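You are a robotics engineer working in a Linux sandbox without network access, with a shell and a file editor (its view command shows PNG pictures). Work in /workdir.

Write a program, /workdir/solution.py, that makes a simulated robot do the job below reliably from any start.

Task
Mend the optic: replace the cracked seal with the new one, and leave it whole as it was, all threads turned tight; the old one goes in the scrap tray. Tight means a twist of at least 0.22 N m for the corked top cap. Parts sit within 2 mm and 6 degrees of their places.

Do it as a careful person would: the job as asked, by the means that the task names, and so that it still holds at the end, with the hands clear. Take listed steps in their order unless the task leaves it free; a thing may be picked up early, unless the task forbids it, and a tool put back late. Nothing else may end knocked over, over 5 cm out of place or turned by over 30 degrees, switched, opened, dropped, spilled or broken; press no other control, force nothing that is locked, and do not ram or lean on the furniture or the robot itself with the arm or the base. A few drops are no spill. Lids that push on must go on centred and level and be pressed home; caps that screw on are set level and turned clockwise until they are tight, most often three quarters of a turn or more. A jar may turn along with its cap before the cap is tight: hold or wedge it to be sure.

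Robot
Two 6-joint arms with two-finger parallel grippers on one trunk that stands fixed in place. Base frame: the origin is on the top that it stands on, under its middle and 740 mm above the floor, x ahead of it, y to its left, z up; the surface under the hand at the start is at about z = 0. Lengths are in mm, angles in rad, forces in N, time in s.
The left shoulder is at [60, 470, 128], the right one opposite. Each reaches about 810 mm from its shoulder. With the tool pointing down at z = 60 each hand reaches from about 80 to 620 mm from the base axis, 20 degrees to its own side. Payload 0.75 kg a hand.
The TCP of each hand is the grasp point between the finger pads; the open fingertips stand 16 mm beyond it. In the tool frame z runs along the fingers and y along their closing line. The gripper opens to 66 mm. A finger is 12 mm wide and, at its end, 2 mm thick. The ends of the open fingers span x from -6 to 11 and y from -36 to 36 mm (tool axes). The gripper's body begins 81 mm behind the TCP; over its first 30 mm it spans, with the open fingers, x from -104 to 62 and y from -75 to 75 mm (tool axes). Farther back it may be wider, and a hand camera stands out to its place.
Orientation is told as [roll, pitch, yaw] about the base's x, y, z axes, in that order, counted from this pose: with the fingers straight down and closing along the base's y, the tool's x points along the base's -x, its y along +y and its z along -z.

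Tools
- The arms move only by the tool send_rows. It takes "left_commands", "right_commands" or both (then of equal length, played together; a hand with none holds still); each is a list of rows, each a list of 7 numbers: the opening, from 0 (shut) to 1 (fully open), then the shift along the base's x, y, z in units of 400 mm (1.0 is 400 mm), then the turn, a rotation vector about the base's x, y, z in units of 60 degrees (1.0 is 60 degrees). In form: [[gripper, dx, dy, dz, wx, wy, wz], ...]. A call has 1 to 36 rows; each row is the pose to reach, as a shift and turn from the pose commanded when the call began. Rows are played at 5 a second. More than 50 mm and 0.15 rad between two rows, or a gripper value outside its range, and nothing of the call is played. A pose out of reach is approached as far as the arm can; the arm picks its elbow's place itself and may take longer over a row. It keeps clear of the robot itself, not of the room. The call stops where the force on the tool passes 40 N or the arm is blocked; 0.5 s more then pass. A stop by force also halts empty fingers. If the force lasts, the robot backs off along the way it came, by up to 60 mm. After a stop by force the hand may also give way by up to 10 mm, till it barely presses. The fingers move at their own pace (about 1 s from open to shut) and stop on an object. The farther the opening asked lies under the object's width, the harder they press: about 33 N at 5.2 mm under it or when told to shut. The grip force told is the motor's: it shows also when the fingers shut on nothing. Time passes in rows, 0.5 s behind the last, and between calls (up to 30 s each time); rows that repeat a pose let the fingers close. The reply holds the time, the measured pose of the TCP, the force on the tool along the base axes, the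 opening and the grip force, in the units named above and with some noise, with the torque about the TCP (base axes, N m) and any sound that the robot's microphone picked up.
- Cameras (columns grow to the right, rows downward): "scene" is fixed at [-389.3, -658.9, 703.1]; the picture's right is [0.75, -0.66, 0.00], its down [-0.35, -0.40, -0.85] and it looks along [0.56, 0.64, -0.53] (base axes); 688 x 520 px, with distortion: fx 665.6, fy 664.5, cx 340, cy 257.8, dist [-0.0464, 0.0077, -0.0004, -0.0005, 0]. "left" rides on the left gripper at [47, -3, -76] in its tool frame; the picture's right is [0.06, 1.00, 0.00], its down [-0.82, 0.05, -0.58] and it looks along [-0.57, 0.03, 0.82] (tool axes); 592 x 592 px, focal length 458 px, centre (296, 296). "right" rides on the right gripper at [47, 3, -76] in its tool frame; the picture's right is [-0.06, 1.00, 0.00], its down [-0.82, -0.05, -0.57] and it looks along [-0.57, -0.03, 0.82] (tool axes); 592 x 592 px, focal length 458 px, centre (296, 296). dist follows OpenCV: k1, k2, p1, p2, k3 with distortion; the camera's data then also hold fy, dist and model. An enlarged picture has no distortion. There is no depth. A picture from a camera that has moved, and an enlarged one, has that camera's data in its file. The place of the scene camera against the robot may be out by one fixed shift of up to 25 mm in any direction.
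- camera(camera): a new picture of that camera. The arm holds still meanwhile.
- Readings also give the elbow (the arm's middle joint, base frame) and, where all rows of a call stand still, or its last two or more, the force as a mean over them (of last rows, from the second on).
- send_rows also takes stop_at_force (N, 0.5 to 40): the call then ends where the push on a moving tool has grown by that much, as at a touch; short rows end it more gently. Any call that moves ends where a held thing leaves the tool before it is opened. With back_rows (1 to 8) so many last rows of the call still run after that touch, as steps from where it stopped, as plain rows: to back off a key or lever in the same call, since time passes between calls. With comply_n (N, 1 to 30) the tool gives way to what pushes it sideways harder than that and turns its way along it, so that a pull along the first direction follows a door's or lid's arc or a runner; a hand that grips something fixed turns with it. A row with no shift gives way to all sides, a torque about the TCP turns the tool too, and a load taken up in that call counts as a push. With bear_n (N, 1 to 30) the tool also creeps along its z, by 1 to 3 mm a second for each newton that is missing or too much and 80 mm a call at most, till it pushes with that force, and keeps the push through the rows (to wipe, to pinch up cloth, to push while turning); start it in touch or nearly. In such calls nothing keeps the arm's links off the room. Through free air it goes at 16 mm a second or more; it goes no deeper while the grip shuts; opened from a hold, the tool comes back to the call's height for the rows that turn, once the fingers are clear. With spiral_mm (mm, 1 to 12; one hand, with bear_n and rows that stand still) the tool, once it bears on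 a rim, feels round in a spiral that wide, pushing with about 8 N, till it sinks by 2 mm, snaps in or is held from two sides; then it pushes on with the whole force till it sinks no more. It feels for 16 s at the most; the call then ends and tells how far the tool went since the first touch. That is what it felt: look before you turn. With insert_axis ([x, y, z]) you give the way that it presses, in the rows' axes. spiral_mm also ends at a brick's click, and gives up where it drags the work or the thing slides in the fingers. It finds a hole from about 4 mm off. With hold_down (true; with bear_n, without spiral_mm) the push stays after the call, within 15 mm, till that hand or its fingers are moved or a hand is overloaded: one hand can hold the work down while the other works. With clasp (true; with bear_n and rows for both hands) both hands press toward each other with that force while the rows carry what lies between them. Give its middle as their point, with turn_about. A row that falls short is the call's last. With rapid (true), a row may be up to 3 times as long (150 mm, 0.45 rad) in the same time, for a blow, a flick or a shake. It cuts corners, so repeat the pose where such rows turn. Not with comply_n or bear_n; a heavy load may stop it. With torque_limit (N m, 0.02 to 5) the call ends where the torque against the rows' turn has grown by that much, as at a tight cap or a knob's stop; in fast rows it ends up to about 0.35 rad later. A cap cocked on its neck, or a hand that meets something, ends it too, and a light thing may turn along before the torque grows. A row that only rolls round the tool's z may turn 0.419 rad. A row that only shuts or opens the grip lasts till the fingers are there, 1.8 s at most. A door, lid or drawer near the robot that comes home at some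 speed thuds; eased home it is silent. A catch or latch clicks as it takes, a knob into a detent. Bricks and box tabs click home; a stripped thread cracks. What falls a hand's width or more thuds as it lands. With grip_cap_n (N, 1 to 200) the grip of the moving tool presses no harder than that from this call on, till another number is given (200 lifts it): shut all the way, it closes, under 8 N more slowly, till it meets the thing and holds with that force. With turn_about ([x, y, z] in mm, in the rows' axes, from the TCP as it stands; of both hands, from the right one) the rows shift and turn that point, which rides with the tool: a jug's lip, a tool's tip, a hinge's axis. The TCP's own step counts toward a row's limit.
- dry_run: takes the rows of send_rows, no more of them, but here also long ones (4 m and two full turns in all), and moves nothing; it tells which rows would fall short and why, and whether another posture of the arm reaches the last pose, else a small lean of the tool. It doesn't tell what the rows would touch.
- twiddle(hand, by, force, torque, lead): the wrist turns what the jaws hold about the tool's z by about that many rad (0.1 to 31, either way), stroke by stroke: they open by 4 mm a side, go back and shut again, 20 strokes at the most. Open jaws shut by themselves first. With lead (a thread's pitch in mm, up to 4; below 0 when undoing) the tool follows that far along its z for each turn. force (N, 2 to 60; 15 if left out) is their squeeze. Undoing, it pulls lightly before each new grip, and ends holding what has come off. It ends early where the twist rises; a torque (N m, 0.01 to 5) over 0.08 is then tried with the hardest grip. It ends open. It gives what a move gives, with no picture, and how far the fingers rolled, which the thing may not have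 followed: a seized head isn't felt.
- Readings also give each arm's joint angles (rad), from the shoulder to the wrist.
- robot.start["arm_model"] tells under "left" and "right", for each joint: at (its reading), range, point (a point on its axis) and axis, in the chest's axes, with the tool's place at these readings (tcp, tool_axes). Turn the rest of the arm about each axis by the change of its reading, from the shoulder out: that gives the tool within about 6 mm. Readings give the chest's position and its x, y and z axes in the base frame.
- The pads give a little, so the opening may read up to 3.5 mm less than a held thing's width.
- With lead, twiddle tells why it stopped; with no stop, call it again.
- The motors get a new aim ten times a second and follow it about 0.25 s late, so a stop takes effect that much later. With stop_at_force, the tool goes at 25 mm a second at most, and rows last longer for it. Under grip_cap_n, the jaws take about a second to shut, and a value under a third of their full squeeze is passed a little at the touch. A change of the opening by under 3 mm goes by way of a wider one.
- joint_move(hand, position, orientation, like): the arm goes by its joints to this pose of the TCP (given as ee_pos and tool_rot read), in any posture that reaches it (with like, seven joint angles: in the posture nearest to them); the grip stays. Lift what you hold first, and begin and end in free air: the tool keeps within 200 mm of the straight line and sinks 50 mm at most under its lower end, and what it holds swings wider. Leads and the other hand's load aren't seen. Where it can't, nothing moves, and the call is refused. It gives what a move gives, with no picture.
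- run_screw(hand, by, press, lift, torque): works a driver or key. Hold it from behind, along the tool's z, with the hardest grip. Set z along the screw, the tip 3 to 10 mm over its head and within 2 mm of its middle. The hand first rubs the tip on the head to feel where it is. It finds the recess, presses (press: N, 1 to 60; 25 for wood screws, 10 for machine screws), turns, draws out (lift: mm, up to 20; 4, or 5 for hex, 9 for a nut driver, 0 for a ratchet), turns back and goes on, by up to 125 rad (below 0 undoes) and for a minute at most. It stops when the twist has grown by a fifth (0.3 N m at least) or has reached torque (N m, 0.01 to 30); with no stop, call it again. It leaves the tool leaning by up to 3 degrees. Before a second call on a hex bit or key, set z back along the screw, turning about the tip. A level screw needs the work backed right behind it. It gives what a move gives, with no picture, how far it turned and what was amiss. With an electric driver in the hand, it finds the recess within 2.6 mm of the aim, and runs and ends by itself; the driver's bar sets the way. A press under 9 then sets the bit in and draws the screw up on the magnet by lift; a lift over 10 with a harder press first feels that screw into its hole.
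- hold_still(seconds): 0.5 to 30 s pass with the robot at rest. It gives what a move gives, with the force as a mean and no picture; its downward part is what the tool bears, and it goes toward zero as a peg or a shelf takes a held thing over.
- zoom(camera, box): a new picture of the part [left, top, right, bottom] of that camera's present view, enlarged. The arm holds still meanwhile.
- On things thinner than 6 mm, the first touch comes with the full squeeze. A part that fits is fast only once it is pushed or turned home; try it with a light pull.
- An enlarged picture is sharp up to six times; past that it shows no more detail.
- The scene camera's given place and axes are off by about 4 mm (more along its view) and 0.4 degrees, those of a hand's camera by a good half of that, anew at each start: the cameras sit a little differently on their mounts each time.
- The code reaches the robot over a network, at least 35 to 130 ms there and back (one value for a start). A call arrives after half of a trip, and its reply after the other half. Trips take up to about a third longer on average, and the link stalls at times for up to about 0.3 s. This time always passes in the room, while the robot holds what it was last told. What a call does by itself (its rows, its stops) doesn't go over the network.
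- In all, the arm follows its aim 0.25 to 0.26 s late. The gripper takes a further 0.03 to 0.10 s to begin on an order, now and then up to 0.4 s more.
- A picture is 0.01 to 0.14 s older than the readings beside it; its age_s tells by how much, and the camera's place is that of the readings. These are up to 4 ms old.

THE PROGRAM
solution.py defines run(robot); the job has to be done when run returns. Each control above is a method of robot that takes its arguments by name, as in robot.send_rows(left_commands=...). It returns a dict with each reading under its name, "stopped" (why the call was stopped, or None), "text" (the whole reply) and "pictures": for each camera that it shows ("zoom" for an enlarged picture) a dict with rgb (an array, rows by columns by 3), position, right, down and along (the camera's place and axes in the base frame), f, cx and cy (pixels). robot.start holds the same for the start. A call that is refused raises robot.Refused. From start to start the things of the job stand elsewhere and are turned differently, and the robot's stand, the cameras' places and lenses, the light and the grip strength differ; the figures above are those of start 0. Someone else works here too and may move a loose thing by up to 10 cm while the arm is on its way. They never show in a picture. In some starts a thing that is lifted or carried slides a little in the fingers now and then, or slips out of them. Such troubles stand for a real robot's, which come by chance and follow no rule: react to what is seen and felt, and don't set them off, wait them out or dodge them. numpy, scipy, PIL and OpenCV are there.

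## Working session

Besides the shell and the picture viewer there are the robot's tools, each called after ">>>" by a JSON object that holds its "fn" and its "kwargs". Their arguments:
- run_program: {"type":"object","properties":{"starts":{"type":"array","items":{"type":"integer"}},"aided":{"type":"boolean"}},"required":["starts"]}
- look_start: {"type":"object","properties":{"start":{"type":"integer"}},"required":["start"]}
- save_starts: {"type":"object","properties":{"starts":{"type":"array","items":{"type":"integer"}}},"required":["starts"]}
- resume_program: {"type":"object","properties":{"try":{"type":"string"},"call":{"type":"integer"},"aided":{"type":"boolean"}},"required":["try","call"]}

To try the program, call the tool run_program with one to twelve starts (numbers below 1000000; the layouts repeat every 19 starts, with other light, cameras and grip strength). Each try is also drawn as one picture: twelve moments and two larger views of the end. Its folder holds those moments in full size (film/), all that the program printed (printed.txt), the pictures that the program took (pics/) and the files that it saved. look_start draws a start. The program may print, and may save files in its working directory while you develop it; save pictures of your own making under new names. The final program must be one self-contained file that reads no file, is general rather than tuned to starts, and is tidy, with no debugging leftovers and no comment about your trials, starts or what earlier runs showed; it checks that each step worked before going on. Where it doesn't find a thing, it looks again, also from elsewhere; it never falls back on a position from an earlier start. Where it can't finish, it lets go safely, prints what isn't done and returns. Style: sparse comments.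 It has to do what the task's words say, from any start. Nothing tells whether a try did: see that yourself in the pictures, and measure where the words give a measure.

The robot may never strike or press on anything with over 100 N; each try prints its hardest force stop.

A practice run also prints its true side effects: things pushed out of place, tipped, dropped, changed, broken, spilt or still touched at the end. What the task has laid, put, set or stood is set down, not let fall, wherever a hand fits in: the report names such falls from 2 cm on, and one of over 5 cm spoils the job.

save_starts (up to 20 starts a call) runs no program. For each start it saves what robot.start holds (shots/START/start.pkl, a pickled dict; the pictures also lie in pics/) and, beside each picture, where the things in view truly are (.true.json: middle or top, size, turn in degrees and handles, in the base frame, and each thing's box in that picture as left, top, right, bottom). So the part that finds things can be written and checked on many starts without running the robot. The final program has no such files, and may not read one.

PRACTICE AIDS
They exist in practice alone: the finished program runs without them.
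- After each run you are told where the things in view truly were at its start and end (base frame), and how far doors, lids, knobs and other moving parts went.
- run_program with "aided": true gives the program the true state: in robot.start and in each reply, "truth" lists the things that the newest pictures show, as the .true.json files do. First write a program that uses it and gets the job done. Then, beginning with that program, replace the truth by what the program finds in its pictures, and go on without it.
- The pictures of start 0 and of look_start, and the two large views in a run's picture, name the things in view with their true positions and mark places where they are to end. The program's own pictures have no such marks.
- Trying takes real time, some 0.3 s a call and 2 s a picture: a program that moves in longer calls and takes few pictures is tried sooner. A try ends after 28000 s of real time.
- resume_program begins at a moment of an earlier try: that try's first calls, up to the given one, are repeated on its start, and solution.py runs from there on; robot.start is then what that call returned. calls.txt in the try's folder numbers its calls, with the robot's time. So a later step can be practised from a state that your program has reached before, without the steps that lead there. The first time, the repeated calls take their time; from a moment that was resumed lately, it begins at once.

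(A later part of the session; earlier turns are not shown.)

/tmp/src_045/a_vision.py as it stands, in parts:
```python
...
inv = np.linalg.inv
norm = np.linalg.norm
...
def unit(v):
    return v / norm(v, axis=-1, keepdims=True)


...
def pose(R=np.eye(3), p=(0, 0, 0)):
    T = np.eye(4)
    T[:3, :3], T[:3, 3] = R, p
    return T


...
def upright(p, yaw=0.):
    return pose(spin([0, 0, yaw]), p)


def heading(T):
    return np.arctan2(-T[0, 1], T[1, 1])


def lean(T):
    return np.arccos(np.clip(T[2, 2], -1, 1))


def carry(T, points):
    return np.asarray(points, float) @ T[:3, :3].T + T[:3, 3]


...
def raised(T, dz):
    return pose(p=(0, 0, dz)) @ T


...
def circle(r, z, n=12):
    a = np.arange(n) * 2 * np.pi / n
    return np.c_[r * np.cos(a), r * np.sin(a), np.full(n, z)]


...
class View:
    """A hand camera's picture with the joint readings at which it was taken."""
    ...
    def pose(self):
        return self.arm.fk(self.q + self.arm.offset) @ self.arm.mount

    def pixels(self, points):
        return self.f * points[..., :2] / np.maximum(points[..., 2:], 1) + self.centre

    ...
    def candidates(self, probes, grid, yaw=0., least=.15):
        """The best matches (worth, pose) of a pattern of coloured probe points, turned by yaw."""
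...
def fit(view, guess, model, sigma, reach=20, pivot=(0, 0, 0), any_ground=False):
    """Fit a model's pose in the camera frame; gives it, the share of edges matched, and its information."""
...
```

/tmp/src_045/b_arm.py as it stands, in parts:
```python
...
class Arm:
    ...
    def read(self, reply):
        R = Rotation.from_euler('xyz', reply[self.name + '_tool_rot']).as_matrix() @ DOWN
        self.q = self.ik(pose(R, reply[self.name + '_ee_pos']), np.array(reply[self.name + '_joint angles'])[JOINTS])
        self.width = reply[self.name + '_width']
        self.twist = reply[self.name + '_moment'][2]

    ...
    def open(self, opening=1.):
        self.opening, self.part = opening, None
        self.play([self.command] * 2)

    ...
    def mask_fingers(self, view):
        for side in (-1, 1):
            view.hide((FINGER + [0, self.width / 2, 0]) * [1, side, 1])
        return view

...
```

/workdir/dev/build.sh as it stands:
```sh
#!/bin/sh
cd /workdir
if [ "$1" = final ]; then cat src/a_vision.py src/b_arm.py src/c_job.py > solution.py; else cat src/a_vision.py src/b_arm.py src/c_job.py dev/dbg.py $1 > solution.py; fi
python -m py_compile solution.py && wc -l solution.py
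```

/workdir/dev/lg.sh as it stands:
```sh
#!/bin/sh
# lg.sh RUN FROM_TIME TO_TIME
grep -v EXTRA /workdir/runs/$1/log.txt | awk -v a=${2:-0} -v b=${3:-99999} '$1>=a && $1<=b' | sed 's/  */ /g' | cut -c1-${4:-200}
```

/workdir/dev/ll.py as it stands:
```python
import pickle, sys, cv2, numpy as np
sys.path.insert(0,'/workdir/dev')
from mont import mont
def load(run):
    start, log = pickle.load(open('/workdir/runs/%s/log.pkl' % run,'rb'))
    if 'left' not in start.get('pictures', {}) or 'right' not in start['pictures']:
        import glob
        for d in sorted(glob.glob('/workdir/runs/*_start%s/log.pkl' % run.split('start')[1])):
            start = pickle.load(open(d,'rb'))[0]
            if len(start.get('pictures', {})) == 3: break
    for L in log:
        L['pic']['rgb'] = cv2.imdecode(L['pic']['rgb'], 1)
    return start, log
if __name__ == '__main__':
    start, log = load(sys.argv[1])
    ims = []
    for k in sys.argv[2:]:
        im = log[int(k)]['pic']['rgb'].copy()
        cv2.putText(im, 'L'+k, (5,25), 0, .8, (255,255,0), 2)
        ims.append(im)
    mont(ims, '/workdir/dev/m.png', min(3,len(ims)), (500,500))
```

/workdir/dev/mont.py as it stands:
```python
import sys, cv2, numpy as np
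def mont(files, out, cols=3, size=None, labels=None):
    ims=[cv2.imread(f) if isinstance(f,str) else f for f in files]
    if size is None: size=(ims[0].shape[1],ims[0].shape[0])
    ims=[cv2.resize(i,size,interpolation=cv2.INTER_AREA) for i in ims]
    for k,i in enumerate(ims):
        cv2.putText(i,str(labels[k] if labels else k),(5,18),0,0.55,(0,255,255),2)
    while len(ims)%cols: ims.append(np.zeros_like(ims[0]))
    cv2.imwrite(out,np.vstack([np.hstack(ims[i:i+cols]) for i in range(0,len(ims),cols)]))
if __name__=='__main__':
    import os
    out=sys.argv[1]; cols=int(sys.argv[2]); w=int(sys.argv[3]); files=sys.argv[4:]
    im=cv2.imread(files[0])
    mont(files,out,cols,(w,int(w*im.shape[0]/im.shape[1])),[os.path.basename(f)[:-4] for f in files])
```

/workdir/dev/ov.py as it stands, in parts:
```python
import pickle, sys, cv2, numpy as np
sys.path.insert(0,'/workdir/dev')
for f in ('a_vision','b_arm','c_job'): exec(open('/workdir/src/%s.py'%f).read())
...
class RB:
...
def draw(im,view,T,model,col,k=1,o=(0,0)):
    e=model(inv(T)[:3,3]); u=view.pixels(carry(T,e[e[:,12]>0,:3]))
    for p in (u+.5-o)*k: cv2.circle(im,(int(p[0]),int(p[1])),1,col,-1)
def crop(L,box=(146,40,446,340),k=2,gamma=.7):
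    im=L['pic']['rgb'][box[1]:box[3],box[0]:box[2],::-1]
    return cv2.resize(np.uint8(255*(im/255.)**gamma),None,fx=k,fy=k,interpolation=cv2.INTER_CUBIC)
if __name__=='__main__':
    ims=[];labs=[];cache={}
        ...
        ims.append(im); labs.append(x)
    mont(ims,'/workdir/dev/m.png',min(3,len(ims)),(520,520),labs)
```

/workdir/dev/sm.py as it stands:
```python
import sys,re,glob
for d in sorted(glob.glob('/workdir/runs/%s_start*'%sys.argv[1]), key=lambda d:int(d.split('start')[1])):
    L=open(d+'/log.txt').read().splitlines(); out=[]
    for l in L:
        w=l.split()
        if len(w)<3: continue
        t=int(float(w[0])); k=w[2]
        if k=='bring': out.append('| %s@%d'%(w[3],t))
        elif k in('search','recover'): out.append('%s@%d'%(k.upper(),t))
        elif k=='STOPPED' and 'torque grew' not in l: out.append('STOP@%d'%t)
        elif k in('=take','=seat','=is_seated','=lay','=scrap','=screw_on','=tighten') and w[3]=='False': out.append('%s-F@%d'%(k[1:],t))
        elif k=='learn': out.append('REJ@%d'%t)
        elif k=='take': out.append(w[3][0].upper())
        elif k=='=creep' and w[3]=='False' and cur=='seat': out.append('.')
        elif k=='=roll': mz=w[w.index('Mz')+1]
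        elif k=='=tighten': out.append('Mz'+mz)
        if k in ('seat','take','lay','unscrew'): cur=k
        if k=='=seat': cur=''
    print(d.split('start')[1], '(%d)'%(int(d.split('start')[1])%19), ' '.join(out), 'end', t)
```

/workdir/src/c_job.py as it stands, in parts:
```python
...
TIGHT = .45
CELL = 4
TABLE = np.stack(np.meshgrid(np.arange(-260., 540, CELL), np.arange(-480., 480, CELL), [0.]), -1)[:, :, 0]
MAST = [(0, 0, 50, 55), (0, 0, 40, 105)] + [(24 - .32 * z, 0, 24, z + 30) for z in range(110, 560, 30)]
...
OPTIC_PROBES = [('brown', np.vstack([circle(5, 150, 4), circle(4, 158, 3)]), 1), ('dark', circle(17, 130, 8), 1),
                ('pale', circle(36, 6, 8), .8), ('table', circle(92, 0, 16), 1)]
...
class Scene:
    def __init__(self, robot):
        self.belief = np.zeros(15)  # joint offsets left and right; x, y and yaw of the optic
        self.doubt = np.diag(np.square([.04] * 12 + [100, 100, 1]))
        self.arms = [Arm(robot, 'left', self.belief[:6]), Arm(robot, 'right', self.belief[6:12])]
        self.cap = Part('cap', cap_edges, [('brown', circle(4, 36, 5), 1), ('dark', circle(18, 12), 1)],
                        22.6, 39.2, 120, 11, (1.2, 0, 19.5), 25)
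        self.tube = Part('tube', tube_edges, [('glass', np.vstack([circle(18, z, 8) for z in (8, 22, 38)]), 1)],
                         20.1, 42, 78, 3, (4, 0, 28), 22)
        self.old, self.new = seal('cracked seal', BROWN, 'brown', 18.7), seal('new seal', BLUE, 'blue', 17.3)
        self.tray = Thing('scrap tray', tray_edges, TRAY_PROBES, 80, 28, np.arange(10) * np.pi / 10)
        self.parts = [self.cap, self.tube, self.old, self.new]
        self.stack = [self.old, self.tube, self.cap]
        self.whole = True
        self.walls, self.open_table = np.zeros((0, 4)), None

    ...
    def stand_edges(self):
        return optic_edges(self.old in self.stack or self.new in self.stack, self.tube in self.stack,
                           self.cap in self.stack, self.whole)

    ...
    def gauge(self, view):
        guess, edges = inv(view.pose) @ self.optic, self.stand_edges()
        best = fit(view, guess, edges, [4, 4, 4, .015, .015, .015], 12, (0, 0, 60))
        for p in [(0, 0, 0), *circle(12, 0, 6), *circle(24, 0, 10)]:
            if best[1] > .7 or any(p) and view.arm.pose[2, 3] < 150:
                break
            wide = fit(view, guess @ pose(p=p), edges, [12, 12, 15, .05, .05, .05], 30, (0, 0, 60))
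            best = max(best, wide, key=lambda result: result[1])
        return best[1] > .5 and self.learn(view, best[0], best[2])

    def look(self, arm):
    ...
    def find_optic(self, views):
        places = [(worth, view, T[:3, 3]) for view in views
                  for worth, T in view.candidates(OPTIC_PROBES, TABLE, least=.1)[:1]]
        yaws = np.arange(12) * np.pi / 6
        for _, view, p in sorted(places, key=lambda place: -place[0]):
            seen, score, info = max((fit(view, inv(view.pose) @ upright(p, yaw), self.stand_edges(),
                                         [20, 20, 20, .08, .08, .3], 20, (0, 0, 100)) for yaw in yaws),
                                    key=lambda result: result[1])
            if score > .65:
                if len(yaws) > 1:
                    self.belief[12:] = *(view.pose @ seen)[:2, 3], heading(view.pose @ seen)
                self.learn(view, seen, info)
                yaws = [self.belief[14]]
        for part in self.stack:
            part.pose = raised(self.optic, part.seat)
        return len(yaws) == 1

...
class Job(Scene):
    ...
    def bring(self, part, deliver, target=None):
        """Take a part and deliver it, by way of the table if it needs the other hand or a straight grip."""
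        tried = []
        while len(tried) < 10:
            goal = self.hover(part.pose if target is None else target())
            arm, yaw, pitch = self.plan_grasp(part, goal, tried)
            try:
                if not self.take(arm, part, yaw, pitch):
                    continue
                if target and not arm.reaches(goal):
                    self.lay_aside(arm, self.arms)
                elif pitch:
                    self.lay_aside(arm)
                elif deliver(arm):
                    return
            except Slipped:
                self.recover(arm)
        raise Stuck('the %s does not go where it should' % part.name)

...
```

```bash
cd /workdir && f=runs/045_start1158/log.txt; grep -B5 "=take False" $f | sed 's/  */ /g' | cut -c1-170; echo; dev/lg.sh 045_start1075 490 526 180 | grep -v "approach\|travel"
```

```text
 45.5 c18 =look L6 [0.22, 0.39, 0.39, 0.77] hand[160. 8.4 214.3] optic[148. 32.8] 
 48.4 c19 =travel right [146.2 -20. 190. ] yaw -23 miss [ 0. 1.7 -0.7]
 48.4 c20 =look L7 [0.79] hand[140.7 -27.2 186.7] optic[142.4 26.9] 
 48.4 c20 =approach 
 48.4 c20 =sight True cap [0.76] off[ 0.2 1.6 -1.1] [143.1 28.5 138.9] t1.3 
 48.4 c20 =take False 
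--
 272.7 c138 =travel left [170. 330. 330.] yaw -94 miss [-0.5 0.9 -0.1]
 279.2 c140 =travel right [143.1 -16. 85. ] yaw 119 miss [ 4.2 -0.7 -0.6]
 279.2 c141 =look L14 [0.95] hand[146.1 -17.7 84.1] optic[152.3 18.5] 
 279.2 c141 =approach 
 279.2 c141 =sight True tube [0.96] off[-0.5 1.8 -1.1] [151.6 20.3 97.9] t0.5 
 279.2 c141 =take False 
--
 329.9 c175 approach left 
 334.4 c176 =travel left [141.3 -20.8 85. ] yaw -160 miss [-0.3 2.3 13.7]
 334.4 c177 =look L20 [0.8] hand[138.9 -19.2 98.4] optic[151.2 17.8] 
 334.4 c177 =approach 
 334.4 c177 =sight True cracked seal [0.72] off[-1.3 0. 0. ] [149.7 17.9 75.5] t1.6 
 334.4 c177 =take False 
--
 391.6 c220 take left new seal -3.645599286632637 0
 396.3 c221 =travel left [117.3 108. 85. ] yaw 151 miss [-2.1 -1.3 -3.4]
 396.3 c222 =look L27 [] hand[115.2 106.7 81.6] optic[150.1 18.3] 
 396.3 c222 =find True new seal [0.07, 0.97] [124.1 138.3 4.4] t0.0 
 396.3 c222 =sight True 
 396.3 c222 =take False 

 491.3 c304 =close w 41.9
 493.2 c306 =look L44 [0.59] hand[ 87.3 -196.6 46.7] optic[139.3 -88.7] held[ 1. -0.3 19.9] t0.5 -> [ 88. -195.9 46.8] t0.6 
 493.2 c306 =take True 
 493.2 c306 screw_on right
 493.2 c306 =stroke [-24.9 181.4]
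 493.2 c306 seat right 3.1652447731559876 124.16
 499.5 c309 =look L45 [0.59, 0.93] hand[139.1 -89. 161.4] optic[139.3 -88.7] held[ 1.1 -0.5 19.6] t0.3 -> [140.3 -88.4 161.8] t0.7 
 499.5 c309 =goto True [ 1. 0.2 -1.2 -0.3 0.5 -0.1]
 502.0 c310 =goto True [ 0.2 1.1 7.8 0.1 -0. -0. ]
 502.0 c311 =look L46 [0.62, 0.93] hand[138.2 -88.7 158.5] optic[139.3 -88.7] held[ 1.1 -0.4 19.5] t0.6 -> [139.4 -88.1 158.9] t1.2 
 508.6 c315 =goto True [ 0.5 0.2 9. -0.6 -0.3 -0. ]
 514.1 c320 =creep False to 135.7 at [137. -88.6 142.2] [138.2 -88. 142.7] t1.9 
 514.1 c321 =look L47 [0.64, 0.95] hand[137.1 -88.5 142.2] optic[139.3 -88.7] held[-0.1 -0.3 18. ] t4.7 -> [138.6 -88.4 144.1] t4.4 
 521.8 c327 =creep True to 155.0 at [136.7 -87.8 157. ] [138.2 -87.8 158.9] t4.2 
 521.8 c328 =look L48 [0.63, 0.97] hand[136.7 -87.9 157. ] optic[139.3 -88.7] held[ 0. -0.4 18.2] t4.4 -> [138.2 -87.8 158.8] t3.9 
 524.0 c329 =seat False 
 524.0 c329 lay_aside right
 524.0 c329 lay right [ 184. -204. 0.]
```

```bash
cd /workdir && dev/lg.sh 045_start1158 10 75 230 | grep -v "approach\|=travel\|=goto" | head -24; tail -1 runs/045_start1158/log.txt; grep -h find_optic runs/04[245]*/log.txt | sed 's/.*\] \[/[/; s/ dq.*//' | tr -s ' ' | tr '\n' ' '
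```

```text
 10.7 c4 =look L0 [0.99, 0.99, 0.99, 0.97, 0.97, 0.97] hand[170.2 330.2 330.1] optic[0. 0.] 
 13.3 c6 =look L1 [] hand[169. 328.6 330.3] optic[0. 0.] 
 16.8 c8 =look L2 [] hand[170.3 329.9 330.1] optic[0. 0.] 
 18.7 c10 =look L3 [] hand[ 170.3 -330.1 329.6] optic[0. 0.] 
 21.4 c12 =look L4 [] hand[ 170.1 -329.9 331.7] optic[0. 0.] 
 24.9 c14 =look L5 [] hand[ 172.3 -329.2 328.5] optic[0. 0.] 
 24.9 c14 =find_optic True [0.66, 0.9, 0.66, 0.16, 0.37, 0.41] [145.1 -19.5 -0. ] dq [ 1.4 1.7 0.5 -3.4 -5.4 0. 2.1 0.9 -8.5 -1.2 8.3 -0.8]
 24.9 c14 =find True scrap tray [0.99] [131.7 243.2 13.5] t0.0 
 24.9 c14 =find True new seal [1.0] [120.8 106. 2.8] t0.0 
 24.9 c14 =survey 
 24.9 c14 bring cap 
 24.9 c14 =plan_grasp right yaw 95 pitch 0.00
 24.9 c14 take right cap 1.6643468904685572 0
 24.9 c14 =stroke [-23.8 182.5]
 45.5 c18 =look L6 [0.22, 0.39, 0.39, 0.77] hand[160. 8.4 214.3] optic[148. 32.8] 
 48.4 c20 =look L7 [0.79] hand[140.7 -27.2 186.7] optic[142.4 26.9] 
 48.4 c20 =sight True cap [0.76] off[ 0.2 1.6 -1.1] [143.1 28.5 138.9] t1.3 
 48.4 c20 =take False 
 48.4 c20 =plan_grasp left yaw -95 pitch 0.00
 48.4 c20 take left cap -1.6660745270708535 0
 48.4 c20 =stroke [-182.6 23.6]
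 72.7 c27 =look L8 [0.15, 0.31, 0.84] hand[128.5 17.8 235.9] optic[150.1 21.7] 
 689.2 c404   dq [ 0.8 -0.2  0.8 -5.3 -1.6  1.  -1.   1.6 -3.   2.1 -0.6 -5.3]
[144.1 -35.7 -0. ] [160.1 40. 3.1] [129.5 -39.6 -0. ] [146.5 53.6 0. ] [13.3 96.1 -3.1] [125.2 -36.4 -0. ] [160.5 37.6 -3.1] [135.6 -86.4 -0. ] [140.6 -43.6 -0. ] [137.3 -91.1 0. ] [ 84.1 -87.7 -0. ] [138.7 12.3 -0. ] [137.1 60.7 0. ] [134.6 -42.5 -0. ] [13.1 97.4 -3.2] [126.6 -36. -0. ] [135.9 -30. -0. ] [143.3 -43.4 0. ] [136.5 12.3 -0. ] [140.8 -36.2 -0. ] [134.5 -42.6 -0. ] [128.7 53.2 -0. ] [135.7 -37.6 0. ] [129.1 -39.4 -0. ] [133.8 -47.5 -0. ] [14.3 97.2 -3.2] [160.6 43.6 3.1] [ 83.6 -86.9 0. ] [ 82.5 -89.2 0. ] [136.2 -86. -0. ] [137.2 -86.7 -0. ] [ 84.2 -88.2 -0. ] [138.4 54.3 0. ] [141.3 7.7 -0. ] [145.1 -19.5 -0. ] [161.5 41. 3.1] 
```

```bash
cd /workdir && cat > dev/t19.py <<'X'
import sys,glob; sys.path.insert(0,'/workdir/dev')
from ov import *
def views_of(run):
    start,log=load(run); r=RB(); r.start=start; j=Job(r); V=[]
    for l in log[:6]:
        a=j.arms[l['arm']=='right']; a.q,a.mount,a.width=l['q'],l['mount'],l['width']; V.append(a.mask_fingers(View(a,l['pic'])))
    return j,V,log
if __name__=='__main__':
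    j,V,log=views_of(sys.argv[1]); L0=Scene.learn; ims=[]; labs=[]
    def learn(s,view,seen,info,resting=None):
        W=view.pose@seen; r=L0(s,view,seen,info,resting); k=V.index(view)
        sc=fit(view,seen,s.stand_edges(),[1,1,1,.01,.01,.01],3,(0,0,100))[1]
        print(k,r,'score %.2f'%sc,W[:3,3],'yaw %.1f lean %.1f'%(np.degrees(heading(W)),np.degrees(lean(W))),s.belief[12:14],np.degrees(s.belief[:12]),'sd',np.sqrt(np.diag(inv(info+np.eye(6)*1e-4)))*[1,1,1,57,57,57])
        u=view.pixels(carry(seen,[0,0,60])).astype(int); o=np.clip(u-110,0,372); im=crop(log[k],(*o,*(o+220)),2); draw(im,view,seen,s.stand_edges(),(0,0,255),2,o); ims.append(im); labs.append(str(k))
        return r
    Scene.learn=learn; j.find_optic(V); mont(ims,'/workdir/dev/m.png',min(4,len(ims)),(380,380),labs)
X
python dev/t19.py 045_start1158
```

```text
0 True score 0.93 [100.4  -0.9   9.2] yaw -0.7 lean 4.7 [147.6  -0. ] [ 0.2 -0.5  1.4 -3.9 -3.6 -0.1  0.   0.   0.   0.   0.   0. ] sd [0.4 1.4 2.  0.8 0.2 0.7]
3 True score 0.65 [167.9  -4.8 -21.4] yaw -4.7 lean 4.9 [145.1 -19.5] [ 1.4  1.7  0.5 -3.4 -5.4  0.   2.1  0.9 -8.5 -1.2  8.3 -0.8] sd [0.6 1.8 3.6 0.9 0.3 0.8]
```

View /workdir/dev/m.png

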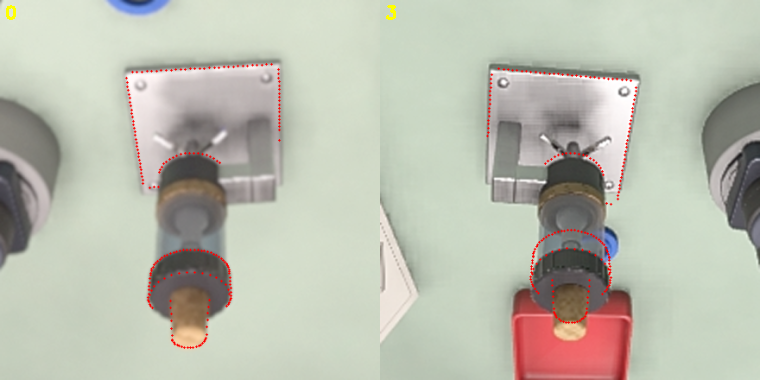

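```bash
cd /workdir && cat > dev/t20.py <<'X'
import sys,glob; sys.path.insert(0,'/workdir/dev')
from t19 import *
for run in sorted(glob.glob('/workdir/runs/04[245]*')):
    j,V,log=views_of(run.split('/')[-1]); fin=log[-1]['belief']; row=[]
    for view in V:
        c=view.candidates(OPTIC_PROBES,TABLE,least=.1)[:1]
        if not c: row.append('    -      '); continue
        p=c[0][1][:3,3]; away=unit((p-view.pose[:3,3])*[1,1,0]); r=[]
        for d in (0,-12,12):
            T,sc,_=fit(view,inv(view.pose)@upright(p+d*away,round(fin[14]/np.pi)*np.pi),j.stand_edges(),[20,20,20,.08,.08,.3],20,(0,0,100)); r.append((sc,T))
        b=max(r,key=lambda x:x[0]); j.belief[:]=fin; e=norm(carry(view.pose@b[1],[0,0,100])-carry(j.optic,[0,0,100])); j.belief[:]=0
        row.append('%.2f>%.2f %2d'%(r[0][0],b[0],min(e,99)))
    print(run.split('start')[1].rjust(4),' | '.join(row))
X
python dev/t20.py > /tmp/t20.txt; grep -e 1158 -e " 102 " -e 1014 -e "  64" -e " 112 " /tmp/t20.txt; python - <<'X'
import re,numpy as np
R=np.array(re.findall(r'([\d.]+)>([\d.]+) +(\d+)',open('/tmp/t20.txt').read()),float)
for lo,hi in((0,.5),(.5,.6),(.6,.65),(.65,.7),(.7,.75),(.75,.8),(.8,1.1)):
    m=(R[:,1]>=lo)&(R[:,1]<hi); m0=(R[:,0]>=lo)&(R[:,0]<hi); print(lo,hi,'single',m0.sum(),'multi',m.sum(),'bad',(R[m,2]>14).sum())
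X
```

```text
  64 0.84>0.84  3 | 0.85>0.85  5 |     -       | 0.71>0.71  8 | 0.73>0.73  9 |     -      
 102 0.83>0.83  3 | 0.85>0.85  5 |     -       | 0.70>0.70  9 | 0.73>0.74  8 |     -      
 112 0.93>0.93  3 | 0.90>0.90  3 |     -       | 0.79>0.79  7 | 0.80>0.80  6 | 0.62>0.78  7
1014 0.82>0.83  5 | 0.84>0.84  6 |     -       | 0.71>0.71  9 | 0.73>0.74  9 |     -      
1158 0.92>0.93 11 | 0.92>0.92 11 |     -       | 0.66>0.74 14 | 0.72>0.73 14 | 0.71>0.74 13
0 0.5 single 0 multi 0 bad 0
0.5 0.6 single 1 multi 0 bad 0
0.6 0.65 single 2 multi 0 bad 0
0.65 0.7 single 3 multi 1 bad 0
0.7 0.75 single 13 multi 17 bad 1
0.75 0.8 single 33 multi 31 bad 1
0.8 1.1 single 128 multi 131 bad 1
```

```bash
cd /workdir && python - <<'X'
import sys; sys.path.insert(0,'/workdir/dev'); from sub import *
sub(C,"""        places = [(worth, view, T[:3, 3]) for view in views
""","""        places = [(worth, view, inv(view.pose) @ T) for view in views
""")
sub(C,"""        for _, view, p in sorted(places, key=lambda place: -place[0]):
            seen, score, info = max((fit(view, inv(view.pose) @ upright(p, yaw), self.stand_edges(),
                                         [20, 20, 20, .08, .08, .3], 20, (0, 0, 100)) for yaw in yaws),
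                                    key=lambda result: result[1])
""","""        for _, view, guess in sorted(places, key=lambda place: -place[0]):
            fits = [fit(view, guess @ upright(p, yaw), self.stand_edges(), [20, 20, 20, .08, .08, .3], 20, (0, 0, 100))
                    for yaw in yaws for p in [(0, 0, 0), *circle(12, 0, 4)]]
            seen, score, info = max(fits, key=lambda result: result[1])
""")
sub(C,"""        for part in self.stack:
            part.pose = raised(self.optic, part.seat)
        return len(yaws) == 1""","""        return len(yaws) == 1""")
sub(C,"""        while len(tried) < 10:
            goal""","""        while len(tried) < 10:
            if part in self.stack:
                part.pose = raised(self.optic, part.seat)
            goal""")
sub(C,"""        return best[1] > .5 and self.learn(view, best[0], best[2])
""","""        seen, score, info = best
        if score > .5 and self.learn(view, seen, info):
            return True
        if score > .75:  # a plain sight outweighs what was believed
            self.doubt += DOUBT / 4
            for arm in self.arms:
                arm.gauged = False
        return score > .75 and self.learn(view, seen, info)
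""")
sub(C,"self.doubt = np.diag(np.square([.04] * 12 + [100, 100, 1]))","self.doubt = DOUBT.copy()")
sub(C,"CELL = 4\n","DOUBT = np.diag(np.square([.04] * 12 + [100, 100, 1]))\nCELL = 4\n")
X
cat > dev/t21.py <<'X'
import sys,glob; sys.path.insert(0,'/workdir/dev')
from t19 import *
E=[]
for run in sorted(glob.glob('/workdir/runs/04[245]*')):
    j,V,log=views_of(run.split('/')[-1]); n=[]; L0=Scene.learn
    j.learn=lambda *a: n.append(L0(j,*a)) or n[-1]
    ok=j.find_optic(V); true={1:(140,60),5:(140,60),15:(140,10),18:(140,10),11:(140,-90),13:(140,-90),16:(90,-90),3:(160,40),9:(160,40),7:(10,90)}.get(int(run.split('start')[1])%19,(140,-40))
    E.append(norm(j.belief[12:14]-true))
    if E[-1]>12 or not all(n) or len(n)<4: print(run[-10:],ok,n,j.belief[12:14],true,np.degrees(j.belief[:12]))
print(np.percentile(E,[50,90,100]))
X
python dev/t21.py
```

```text
42_start65 True [True, True, True, True, True] [125.2 -34.5] (140, -40) [-1.7 -3.2  2.2 -0.5  0.4 -0.2 -2.2 -2.3  1.5  4.4  3.2  0.2]
4_start103 True [True, True, True, True, True] [126.4 -34.2] (140, -40) [-1.7 -3.   1.9 -0.6  0.4 -0.1 -2.1 -2.   1.2  4.1  3.3  0.3]
44_start96 True [True, True, True, True, True, True] [128.9  53. ] (140, 60) [ 0.3 -1.2  1.  -1.2  1.5 -1.2 -0.1 -0.9  0.8  3.9  2.3 -1. ]
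[ 5.9 10.9 15.8]
```

```bash
cd /workdir && dev/build.sh && rm -rf /tmp/src_046 && cp -r src /tmp/src_046
```

```text
1345 solution.py
```

>>> {"fn": "run_program", "kwargs": {"starts": [2015,2016,2018,2020,2022,2023,2024,2026,2027,2028,2029,2031]}}

```text
start 2015: the program ran to its end; ended at 659 s after 386 calls; force stops 0; side effects: none; picture: runs/046_start2015/film.png
truly, at the start (base frame, mm): seal middle [170.0, -120.0, 6.0], turned -169.0 degrees; sight tube middle [140.0, 60.0, 99.0], turned -90.0 degrees; corked top cap middle [140.0, 60.0, 140.0], turned -90.0 degrees; cracked seal middle [140.0, 60.0, 76.0], turned -90.0 degrees; scrap tray top [120.0, 310.0, 4.0], turned -86.0 degrees; scrap tray middle [120.0, 310.0, 14.0], turned -86.0 degrees; leaflet middle [450.0, 59.0, 133.0], turned -93.0 degrees
truly, at the end (base frame, mm): seal middle [140.0, 60.0, 75.0], turned 156.0 degrees; sight tube middle [141.0, 60.0, 99.0], turned -82.0 degrees; corked top cap middle [140.0, 60.0, 140.0], turned -43.0 degrees; cracked seal middle [116.0, 309.0, 10.0], turned 165.0 degrees; scrap tray top [119.0, 310.0, 4.0], turned -86.0 degrees; scrap tray middle [119.0, 310.0, 14.0], turned -86.0 degrees
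The optic is mended.

start 2016: the program ran to its end; ended at 619 s after 351 calls; force stops 0; side effects: none; picture: runs/046_start2016/film.png
truly, at the start (base frame, mm): seal middle [182.0, -175.0, 6.0], turned 64.0 degrees; sight tube middle [140.0, -40.0, 99.0], turned -90.0 degrees; corked top cap middle [140.0, -40.0, 140.0], turned -90.0 degrees; cracked seal middle [140.0, -40.0, 76.0], turned -90.0 degrees; scrap tray top [120.0, 210.0, 4.0], turned -86.0 degrees; leaflet middle [402.0, -165.0, 133.0], turned -77.0 degrees; scrap tray middle [120.0, 210.0, 14.0], turned -86.0 degrees
truly, at the end (base frame, mm): seal middle [140.0, -40.0, 75.0], turned 90.0 degrees; sight tube middle [140.0, -40.0, 99.0], turned -75.0 degrees; corked top cap middle [140.0, -40.0, 140.0], turned -176.0 degrees; cracked seal middle [122.0, 210.0, 10.0], turned -175.0 degrees; scrap tray top [120.0, 210.0, 4.0], turned -86.0 degrees; scrap tray middle [120.0, 210.0, 14.0], turned -86.0 degrees; leaflet middle [402.0, -165.0, 133.0], turned -77.0 degrees
The optic is mended.

start 2018: the program ran to its end; ended at 611 s after 332 calls; force stops 0; side effects: none; picture: runs/046_start2018/film.png
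truly, at the start (base frame, mm): seal middle [136.0, -262.0, 6.0], turned -176.0 degrees; sight tube middle [140.0, -40.0, 99.0], turned -90.0 degrees; corked top cap middle [140.0, -40.0, 140.0], turned -90.0 degrees; cracked seal middle [140.0, -40.0, 76.0], turned -90.0 degrees; scrap tray top [120.0, 210.0, 4.0], turned -86.0 degrees; leaflet middle [364.0, -64.0, 133.0], turned -75.0 degrees; scrap tray middle [120.0, 210.0, 14.0], turned -86.0 degrees
truly, at the end (base frame, mm): seal middle [140.0, -40.0, 75.0], turned -168.0 degrees; sight tube middle [141.0, -40.0, 99.0], turned -147.0 degrees; corked top cap middle [140.0, -40.0, 140.0], turned 52.0 degrees; cracked seal middle [119.0, 211.0, 10.0], turned -166.0 degrees; scrap tray top [120.0, 210.0, 4.0], turned -86.0 degrees; scrap tray middle [120.0, 210.0, 14.0], turned -86.0 degrees; leaflet middle [364.0, -64.0, 133.0], turned -75.0 degrees
The optic is mended.

start 2020: the program ran to its end; ended at 631 s after 356 calls; force stops 0; side effects: none; picture: runs/046_start2020/film.png
truly, at the start (base frame, mm): seal middle [165.0, -180.0, 6.0], turned -43.0 degrees; sight tube middle [140.0, -40.0, 99.0], turned -90.0 degrees; corked top cap middle [140.0, -40.0, 140.0], turned -90.0 degrees; cracked seal middle [140.0, -40.0, 76.0], turned -90.0 degrees; scrap tray top [120.0, 210.0, 4.0], turned -86.0 degrees; leaflet middle [345.0, -243.0, 133.0], turned -97.0 degrees; scrap tray middle [120.0, 210.0, 14.0], turned -86.0 degrees
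truly, at the end (base frame, mm): seal middle [140.0, -40.0, 75.0], turned -13.0 degrees; sight tube middle [139.0, -40.0, 99.0], turned -77.0 degrees; corked top cap middle [140.0, -40.0, 140.0], turned 10.0 degrees; cracked seal middle [123.0, 213.0, 10.0], turned -167.0 degrees; scrap tray top [120.0, 210.0, 4.0], turned -86.0 degrees; leaflet middle [345.0, -243.0, 133.0], turned -97.0 degrees; scrap tray middle [120.0, 210.0, 14.0], turned -86.0 degrees
The optic is mended.

start 2022: the program ran to its end; ended at 642 s after 381 calls; force stops 0; side effects: none; picture: runs/046_start2022/film.png
truly, at the start (base frame, mm): seal middle [52.0, -153.0, 6.0], turned 88.0 degrees; sight tube middle [140.0, -40.0, 99.0], turned -90.0 degrees; corked top cap middle [140.0, -40.0, 140.0], turned -90.0 degrees; cracked seal middle [140.0, -40.0, 76.0], turned -90.0 degrees; scrap tray top [120.0, 210.0, 4.0], turned -86.0 degrees; leaflet middle [370.0, -233.0, 133.0], turned -89.0 degrees; scrap tray middle [120.0, 210.0, 14.0], turned -86.0 degrees
truly, at the end (base frame, mm): seal middle [140.0, -40.0, 75.0], turned 74.0 degrees; sight tube middle [140.0, -40.0, 99.0], turned -129.0 degrees; corked top cap middle [140.0, -40.0, 140.0], turned 132.0 degrees; cracked seal middle [116.0, 209.0, 10.0], turned -6.0 degrees; scrap tray top [120.0, 210.0, 4.0], turned -86.0 degrees; leaflet middle [370.0, -233.0, 133.0], turned -89.0 degrees; scrap tray middle [120.0, 210.0, 14.0], turned -86.0 degrees
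The optic is mended.

start 2023: the program ran to its end; ended at 636 s after 352 calls; force stops 0; side effects: none; picture: runs/046_start2023/film.png
truly, at the start (base frame, mm): seal middle [253.0, 69.0, 6.0], turned -168.0 degrees; sight tube middle [160.0, 40.0, 99.0], turned 90.0 degrees; corked top cap middle [160.0, 40.0, 140.0], turned 90.0 degrees; cracked seal middle [160.0, 40.0, 76.0], turned 90.0 degrees; scrap tray top [180.0, -210.0, 4.0], turned 94.0 degrees; scrap tray middle [180.0, -210.0, 14.0], turned 94.0 degrees
truly, at the end (base frame, mm): seal middle [160.0, 40.0, 75.0], turned 172.0 degrees; sight tube middle [160.0, 40.0, 99.0], turned 17.0 degrees; corked top cap middle [160.0, 40.0, 140.0], turned 97.0 degrees; cracked seal middle [178.0, -211.0, 10.0], turned 6.0 degrees; scrap tray top [180.0, -210.0, 4.0], turned 94.0 degrees; scrap tray middle [180.0, -210.0, 14.0], turned 94.0 degrees
The optic is mended.

start 2024: the program ran to its end; ended at 618 s after 339 calls; force stops 0; side effects: none; picture: runs/046_start2024/film.png
truly, at the start (base frame, mm): seal middle [95.0, -160.0, 6.0], turned 118.0 degrees; sight tube middle [140.0, -40.0, 99.0], turned -90.0 degrees; corked top cap middle [140.0, -40.0, 140.0], turned -90.0 degrees; cracked seal middle [140.0, -40.0, 76.0], turned -90.0 degrees; scrap tray top [120.0, 210.0, 4.0], turned -86.0 degrees; leaflet middle [378.0, -148.0, 133.0], turned -111.0 degrees; scrap tray middle [120.0, 210.0, 14.0], turned -86.0 degrees
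truly, at the end (base frame, mm): seal middle [140.0, -40.0, 75.0], turned 113.0 degrees; sight tube middle [140.0, -40.0, 99.0], turned -124.0 degrees; corked top cap middle [140.0, -40.0, 140.0], turned 61.0 degrees; cracked seal middle [123.0, 214.0, 10.0], turned 178.0 degrees; scrap tray top [120.0, 210.0, 4.0], turned -86.0 degrees; scrap tray middle [120.0, 210.0, 14.0], turned -86.0 degrees; leaflet middle [378.0, -148.0, 133.0], turned -111.0 degrees
The optic is mended.

start 2026: the program ran to its end; ended at 637 s after 357 calls; force stops 0; side effects: none; picture: runs/046_start2026/film.png
truly, at the start (base frame, mm): seal middle [3.0, -271.0, 6.0], turned -155.0 degrees; sight tube middle [140.0, -40.0, 99.0], turned -90.0 degrees; corked top cap middle [140.0, -40.0, 140.0], turned -90.0 degrees; cracked seal middle [140.0, -40.0, 76.0], turned -90.0 degrees; scrap tray top [120.0, 210.0, 4.0], turned -86.0 degrees; leaflet middle [434.0, -154.0, 133.0], turned -94.0 degrees
truly, at the end (base frame, mm): seal middle [140.0, -40.0, 75.0], turned 178.0 degrees; sight tube middle [140.0, -40.0, 99.0], turned -74.0 degrees; corked top cap middle [140.0, -40.0, 140.0], turned -133.0 degrees; cracked seal middle [121.0, 211.0, 10.0], turned -166.0 degrees; scrap tray top [120.0, 210.0, 4.0], turned -86.0 degrees; scrap tray middle [120.0, 210.0, 14.0], turned -86.0 degrees; leaflet middle [434.0, -154.0, 133.0], turned -94.0 degrees
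The optic is mended.

start 2027: the program ran to its end; ended at 664 s after 381 calls; force stops 0; side effects: none; picture: runs/046_start2027/film.png
truly, at the start (base frame, mm): seal middle [49.0, -205.0, 6.0], turned 100.0 degrees; sight tube middle [140.0, -90.0, 99.0], turned -90.0 degrees; corked top cap middle [140.0, -90.0, 140.0], turned -90.0 degrees; cracked seal middle [140.0, -90.0, 76.0], turned -90.0 degrees; scrap tray top [120.0, 160.0, 4.0], turned -86.0 degrees; leaflet middle [362.0, -221.0, 133.0], turned -87.0 degrees
truly, at the end (base frame, mm): seal middle [140.0, -90.0, 75.0], turned 87.0 degrees; sight tube middle [140.0, -90.0, 99.0], turned -50.0 degrees; corked top cap middle [140.0, -90.0, 140.0], turned -44.0 degrees; cracked seal middle [113.0, 156.0, 10.0], turned -95.0 degrees; scrap tray top [120.0, 160.0, 4.0], turned -86.0 degrees; leaflet middle [362.0, -221.0, 133.0], turned -87.0 degrees; scrap tray middle [120.0, 160.0, 14.0], turned -86.0 degrees
The optic is mended.

start 2028: the program ran to its end; ended at 602 s after 334 calls; force stops 0; side effects: none; picture: runs/046_start2028/film.png
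truly, at the start (base frame, mm): seal middle [226.0, -159.0, 6.0], turned 178.0 degrees; sight tube middle [140.0, -40.0, 99.0], turned -90.0 degrees; corked top cap middle [140.0, -40.0, 140.0], turned -90.0 degrees; cracked seal middle [140.0, -40.0, 76.0], turned -90.0 degrees; scrap tray top [120.0, 210.0, 4.0], turned -86.0 degrees; leaflet middle [422.0, -172.0, 133.0], turned -77.0 degrees; scrap tray middle [120.0, 210.0, 14.0], turned -86.0 degrees
truly, at the end (base frame, mm): seal middle [140.0, -40.0, 75.0], turned -157.0 degrees; sight tube middle [140.0, -40.0, 99.0], turned -97.0 degrees; corked top cap middle [140.0, -40.0, 140.0], turned 50.0 degrees; cracked seal middle [124.0, 213.0, 10.0], turned -166.0 degrees; scrap tray top [120.0, 210.0, 4.0], turned -86.0 degrees; scrap tray middle [120.0, 210.0, 14.0], turned -86.0 degrees; leaflet middle [422.0, -172.0, 133.0], turned -77.0 degrees
The optic is mended.

start 2029: the program ran to its end; ended at 647 s after 368 calls; force stops 0; side effects: none; picture: runs/046_start2029/film.png
truly, at the start (base frame, mm): seal middle [175.0, 134.0, 6.0], turned -33.0 degrees; sight tube middle [140.0, 10.0, 99.0], turned -90.0 degrees; corked top cap middle [140.0, 10.0, 140.0], turned -90.0 degrees; cracked seal middle [140.0, 10.0, 76.0], turned -90.0 degrees; scrap tray top [120.0, 260.0, 4.0], turned -86.0 degrees; scrap tray middle [120.0, 260.0, 14.0], turned -86.0 degrees
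truly, at the end (base frame, mm): seal middle [140.0, 10.0, 75.0], turned -42.0 degrees; sight tube middle [141.0, 10.0, 99.0], turned -175.0 degrees; corked top cap middle [140.0, 10.0, 140.0], turned 91.0 degrees; cracked seal middle [114.0, 259.0, 10.0], turned -12.0 degrees; scrap tray top [120.0, 260.0, 4.0], turned -86.0 degrees; scrap tray middle [120.0, 260.0, 14.0], turned -86.0 degrees; leaflet middle [425.0, -113.0, 133.0], turned -109.0 degrees
The optic is mended.

start 2031: the program ran to its end; ended at 610 s after 351 calls; force stops 0; side effects: none; picture: runs/046_start2031/film.png
truly, at the start (base frame, mm): seal middle [92.0, -171.0, 6.0], turned 61.0 degrees; sight tube middle [140.0, -40.0, 99.0], turned -90.0 degrees; corked top cap middle [140.0, -40.0, 140.0], turned -90.0 degrees; cracked seal middle [140.0, -40.0, 76.0], turned -90.0 degrees; scrap tray top [120.0, 210.0, 4.0], turned -86.0 degrees; leaflet middle [355.0, -206.0, 133.0], turned -80.0 degrees; scrap tray middle [120.0, 210.0, 14.0], turned -86.0 degrees
truly, at the end (base frame, mm): seal middle [140.0, -40.0, 75.0], turned 80.0 degrees; sight tube middle [140.0, -40.0, 99.0], turned -75.0 degrees; corked top cap middle [140.0, -40.0, 140.0], turned 8.0 degrees; cracked seal middle [120.0, 207.0, 10.0], turned -168.0 degrees; scrap tray top [120.0, 210.0, 4.0], turned -86.0 degrees; leaflet middle [355.0, -206.0, 133.0], turned -80.0 degrees; scrap tray middle [120.0, 210.0, 14.0], turned -86.0 degrees
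The optic is mended.
```

```bash
cd /workdir && python dev/sm.py 046
```

```text
2015 (1) | cap@24 L | tube@225 L | cracked@270 L | new@327 R take-F@350 R take-F@352 R L . | tube@440 L . | cap@487 L . Mz0.71 end 659
2016 (2) | cap@25 R | tube@214 R | cracked@257 L | new@323 R . | tube@382 R . | cap@427 R . Mz0.56 end 619
2018 (4) | cap@26 R | tube@238 R | cracked@284 L | new@357 R . | tube@410 R . | cap@455 R . Mz0.59 end 610
2020 (6) | cap@26 R | tube@221 R | cracked@270 L | new@343 R . | tube@405 R . | cap@456 R . Mz0.54 end 631
2022 (8) | cap@25 R | tube@243 R | cracked@289 L | new@360 R . | tube@416 R . | cap@461 R . Mz0.67 end 641
2023 (9) | cap@27 L | tube@230 L | cracked@284 R | new@352 L . | tube@405 L . | cap@449 L . Mz0.60 end 636
2024 (10) | cap@27 R | tube@242 R | cracked@287 L | new@347 R . | tube@405 R . | cap@446 R . Mz0.53 end 618
2026 (12) | cap@25 R | tube@244 R | cracked@300 L | new@367 R . | tube@424 R . | cap@470 R . Mz0.61 end 636
2027 (13) | cap@24 R | tube@232 R | cracked@274 R L | new@384 R . | tube@444 R . | cap@502 R . Mz0.54 end 663
2028 (14) | cap@25 R | tube@229 R | cracked@284 L | new@351 R . | tube@403 R . | cap@444 R . Mz0.57 end 602
2029 (15) | cap@25 L | tube@228 L | cracked@280 L | new@350 L . | tube@396 L . | cap@446 L . Mz0.59 end 646
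2031 (17) | cap@26 R | tube@226 R | cracked@284 L | new@356 R . | tube@403 R . | cap@446 R . Mz0.61 end 610
```

```bash
cd /workdir && cat dev/build.sh && diff -r src /tmp/src_046 && echo same; awk 'length>120' src/*.py; wc -l src/*.py; dev/build.sh final; wc -l solution.py; grep -n "open(\|pickle\|np.load\|imread\|imwrite\|truth\|log(" solution.py
```

```text
#!/bin/sh
cd /workdir
if [ "$1" = final ]; then cat src/a_vision.py src/b_arm.py src/c_job.py > solution.py; else cat src/a_vision.py src/b_arm.py src/c_job.py dev/dbg.py $1 > solution.py; fi
python -m py_compile solution.py && wc -l solution.py
same
  329 src/a_vision.py
  252 src/b_arm.py
  683 src/c_job.py
 1264 total
1264 solution.py
1264 solution.py
88:    return cv2.transform(cv2.log(rgb + 8), np.array([[1 / 3, 1 / 3, 1 / 3], [-.5, 1, -.5], [1, 0, -1]]))
555:    def open(self, opening=1.):
990:            arm.open()
1048:        arm.open(.85)
1050:        arm.open()
1125:        arm.open()
1164:            arm.open()
1183:            arm.open()
1201:        arm.open()
```

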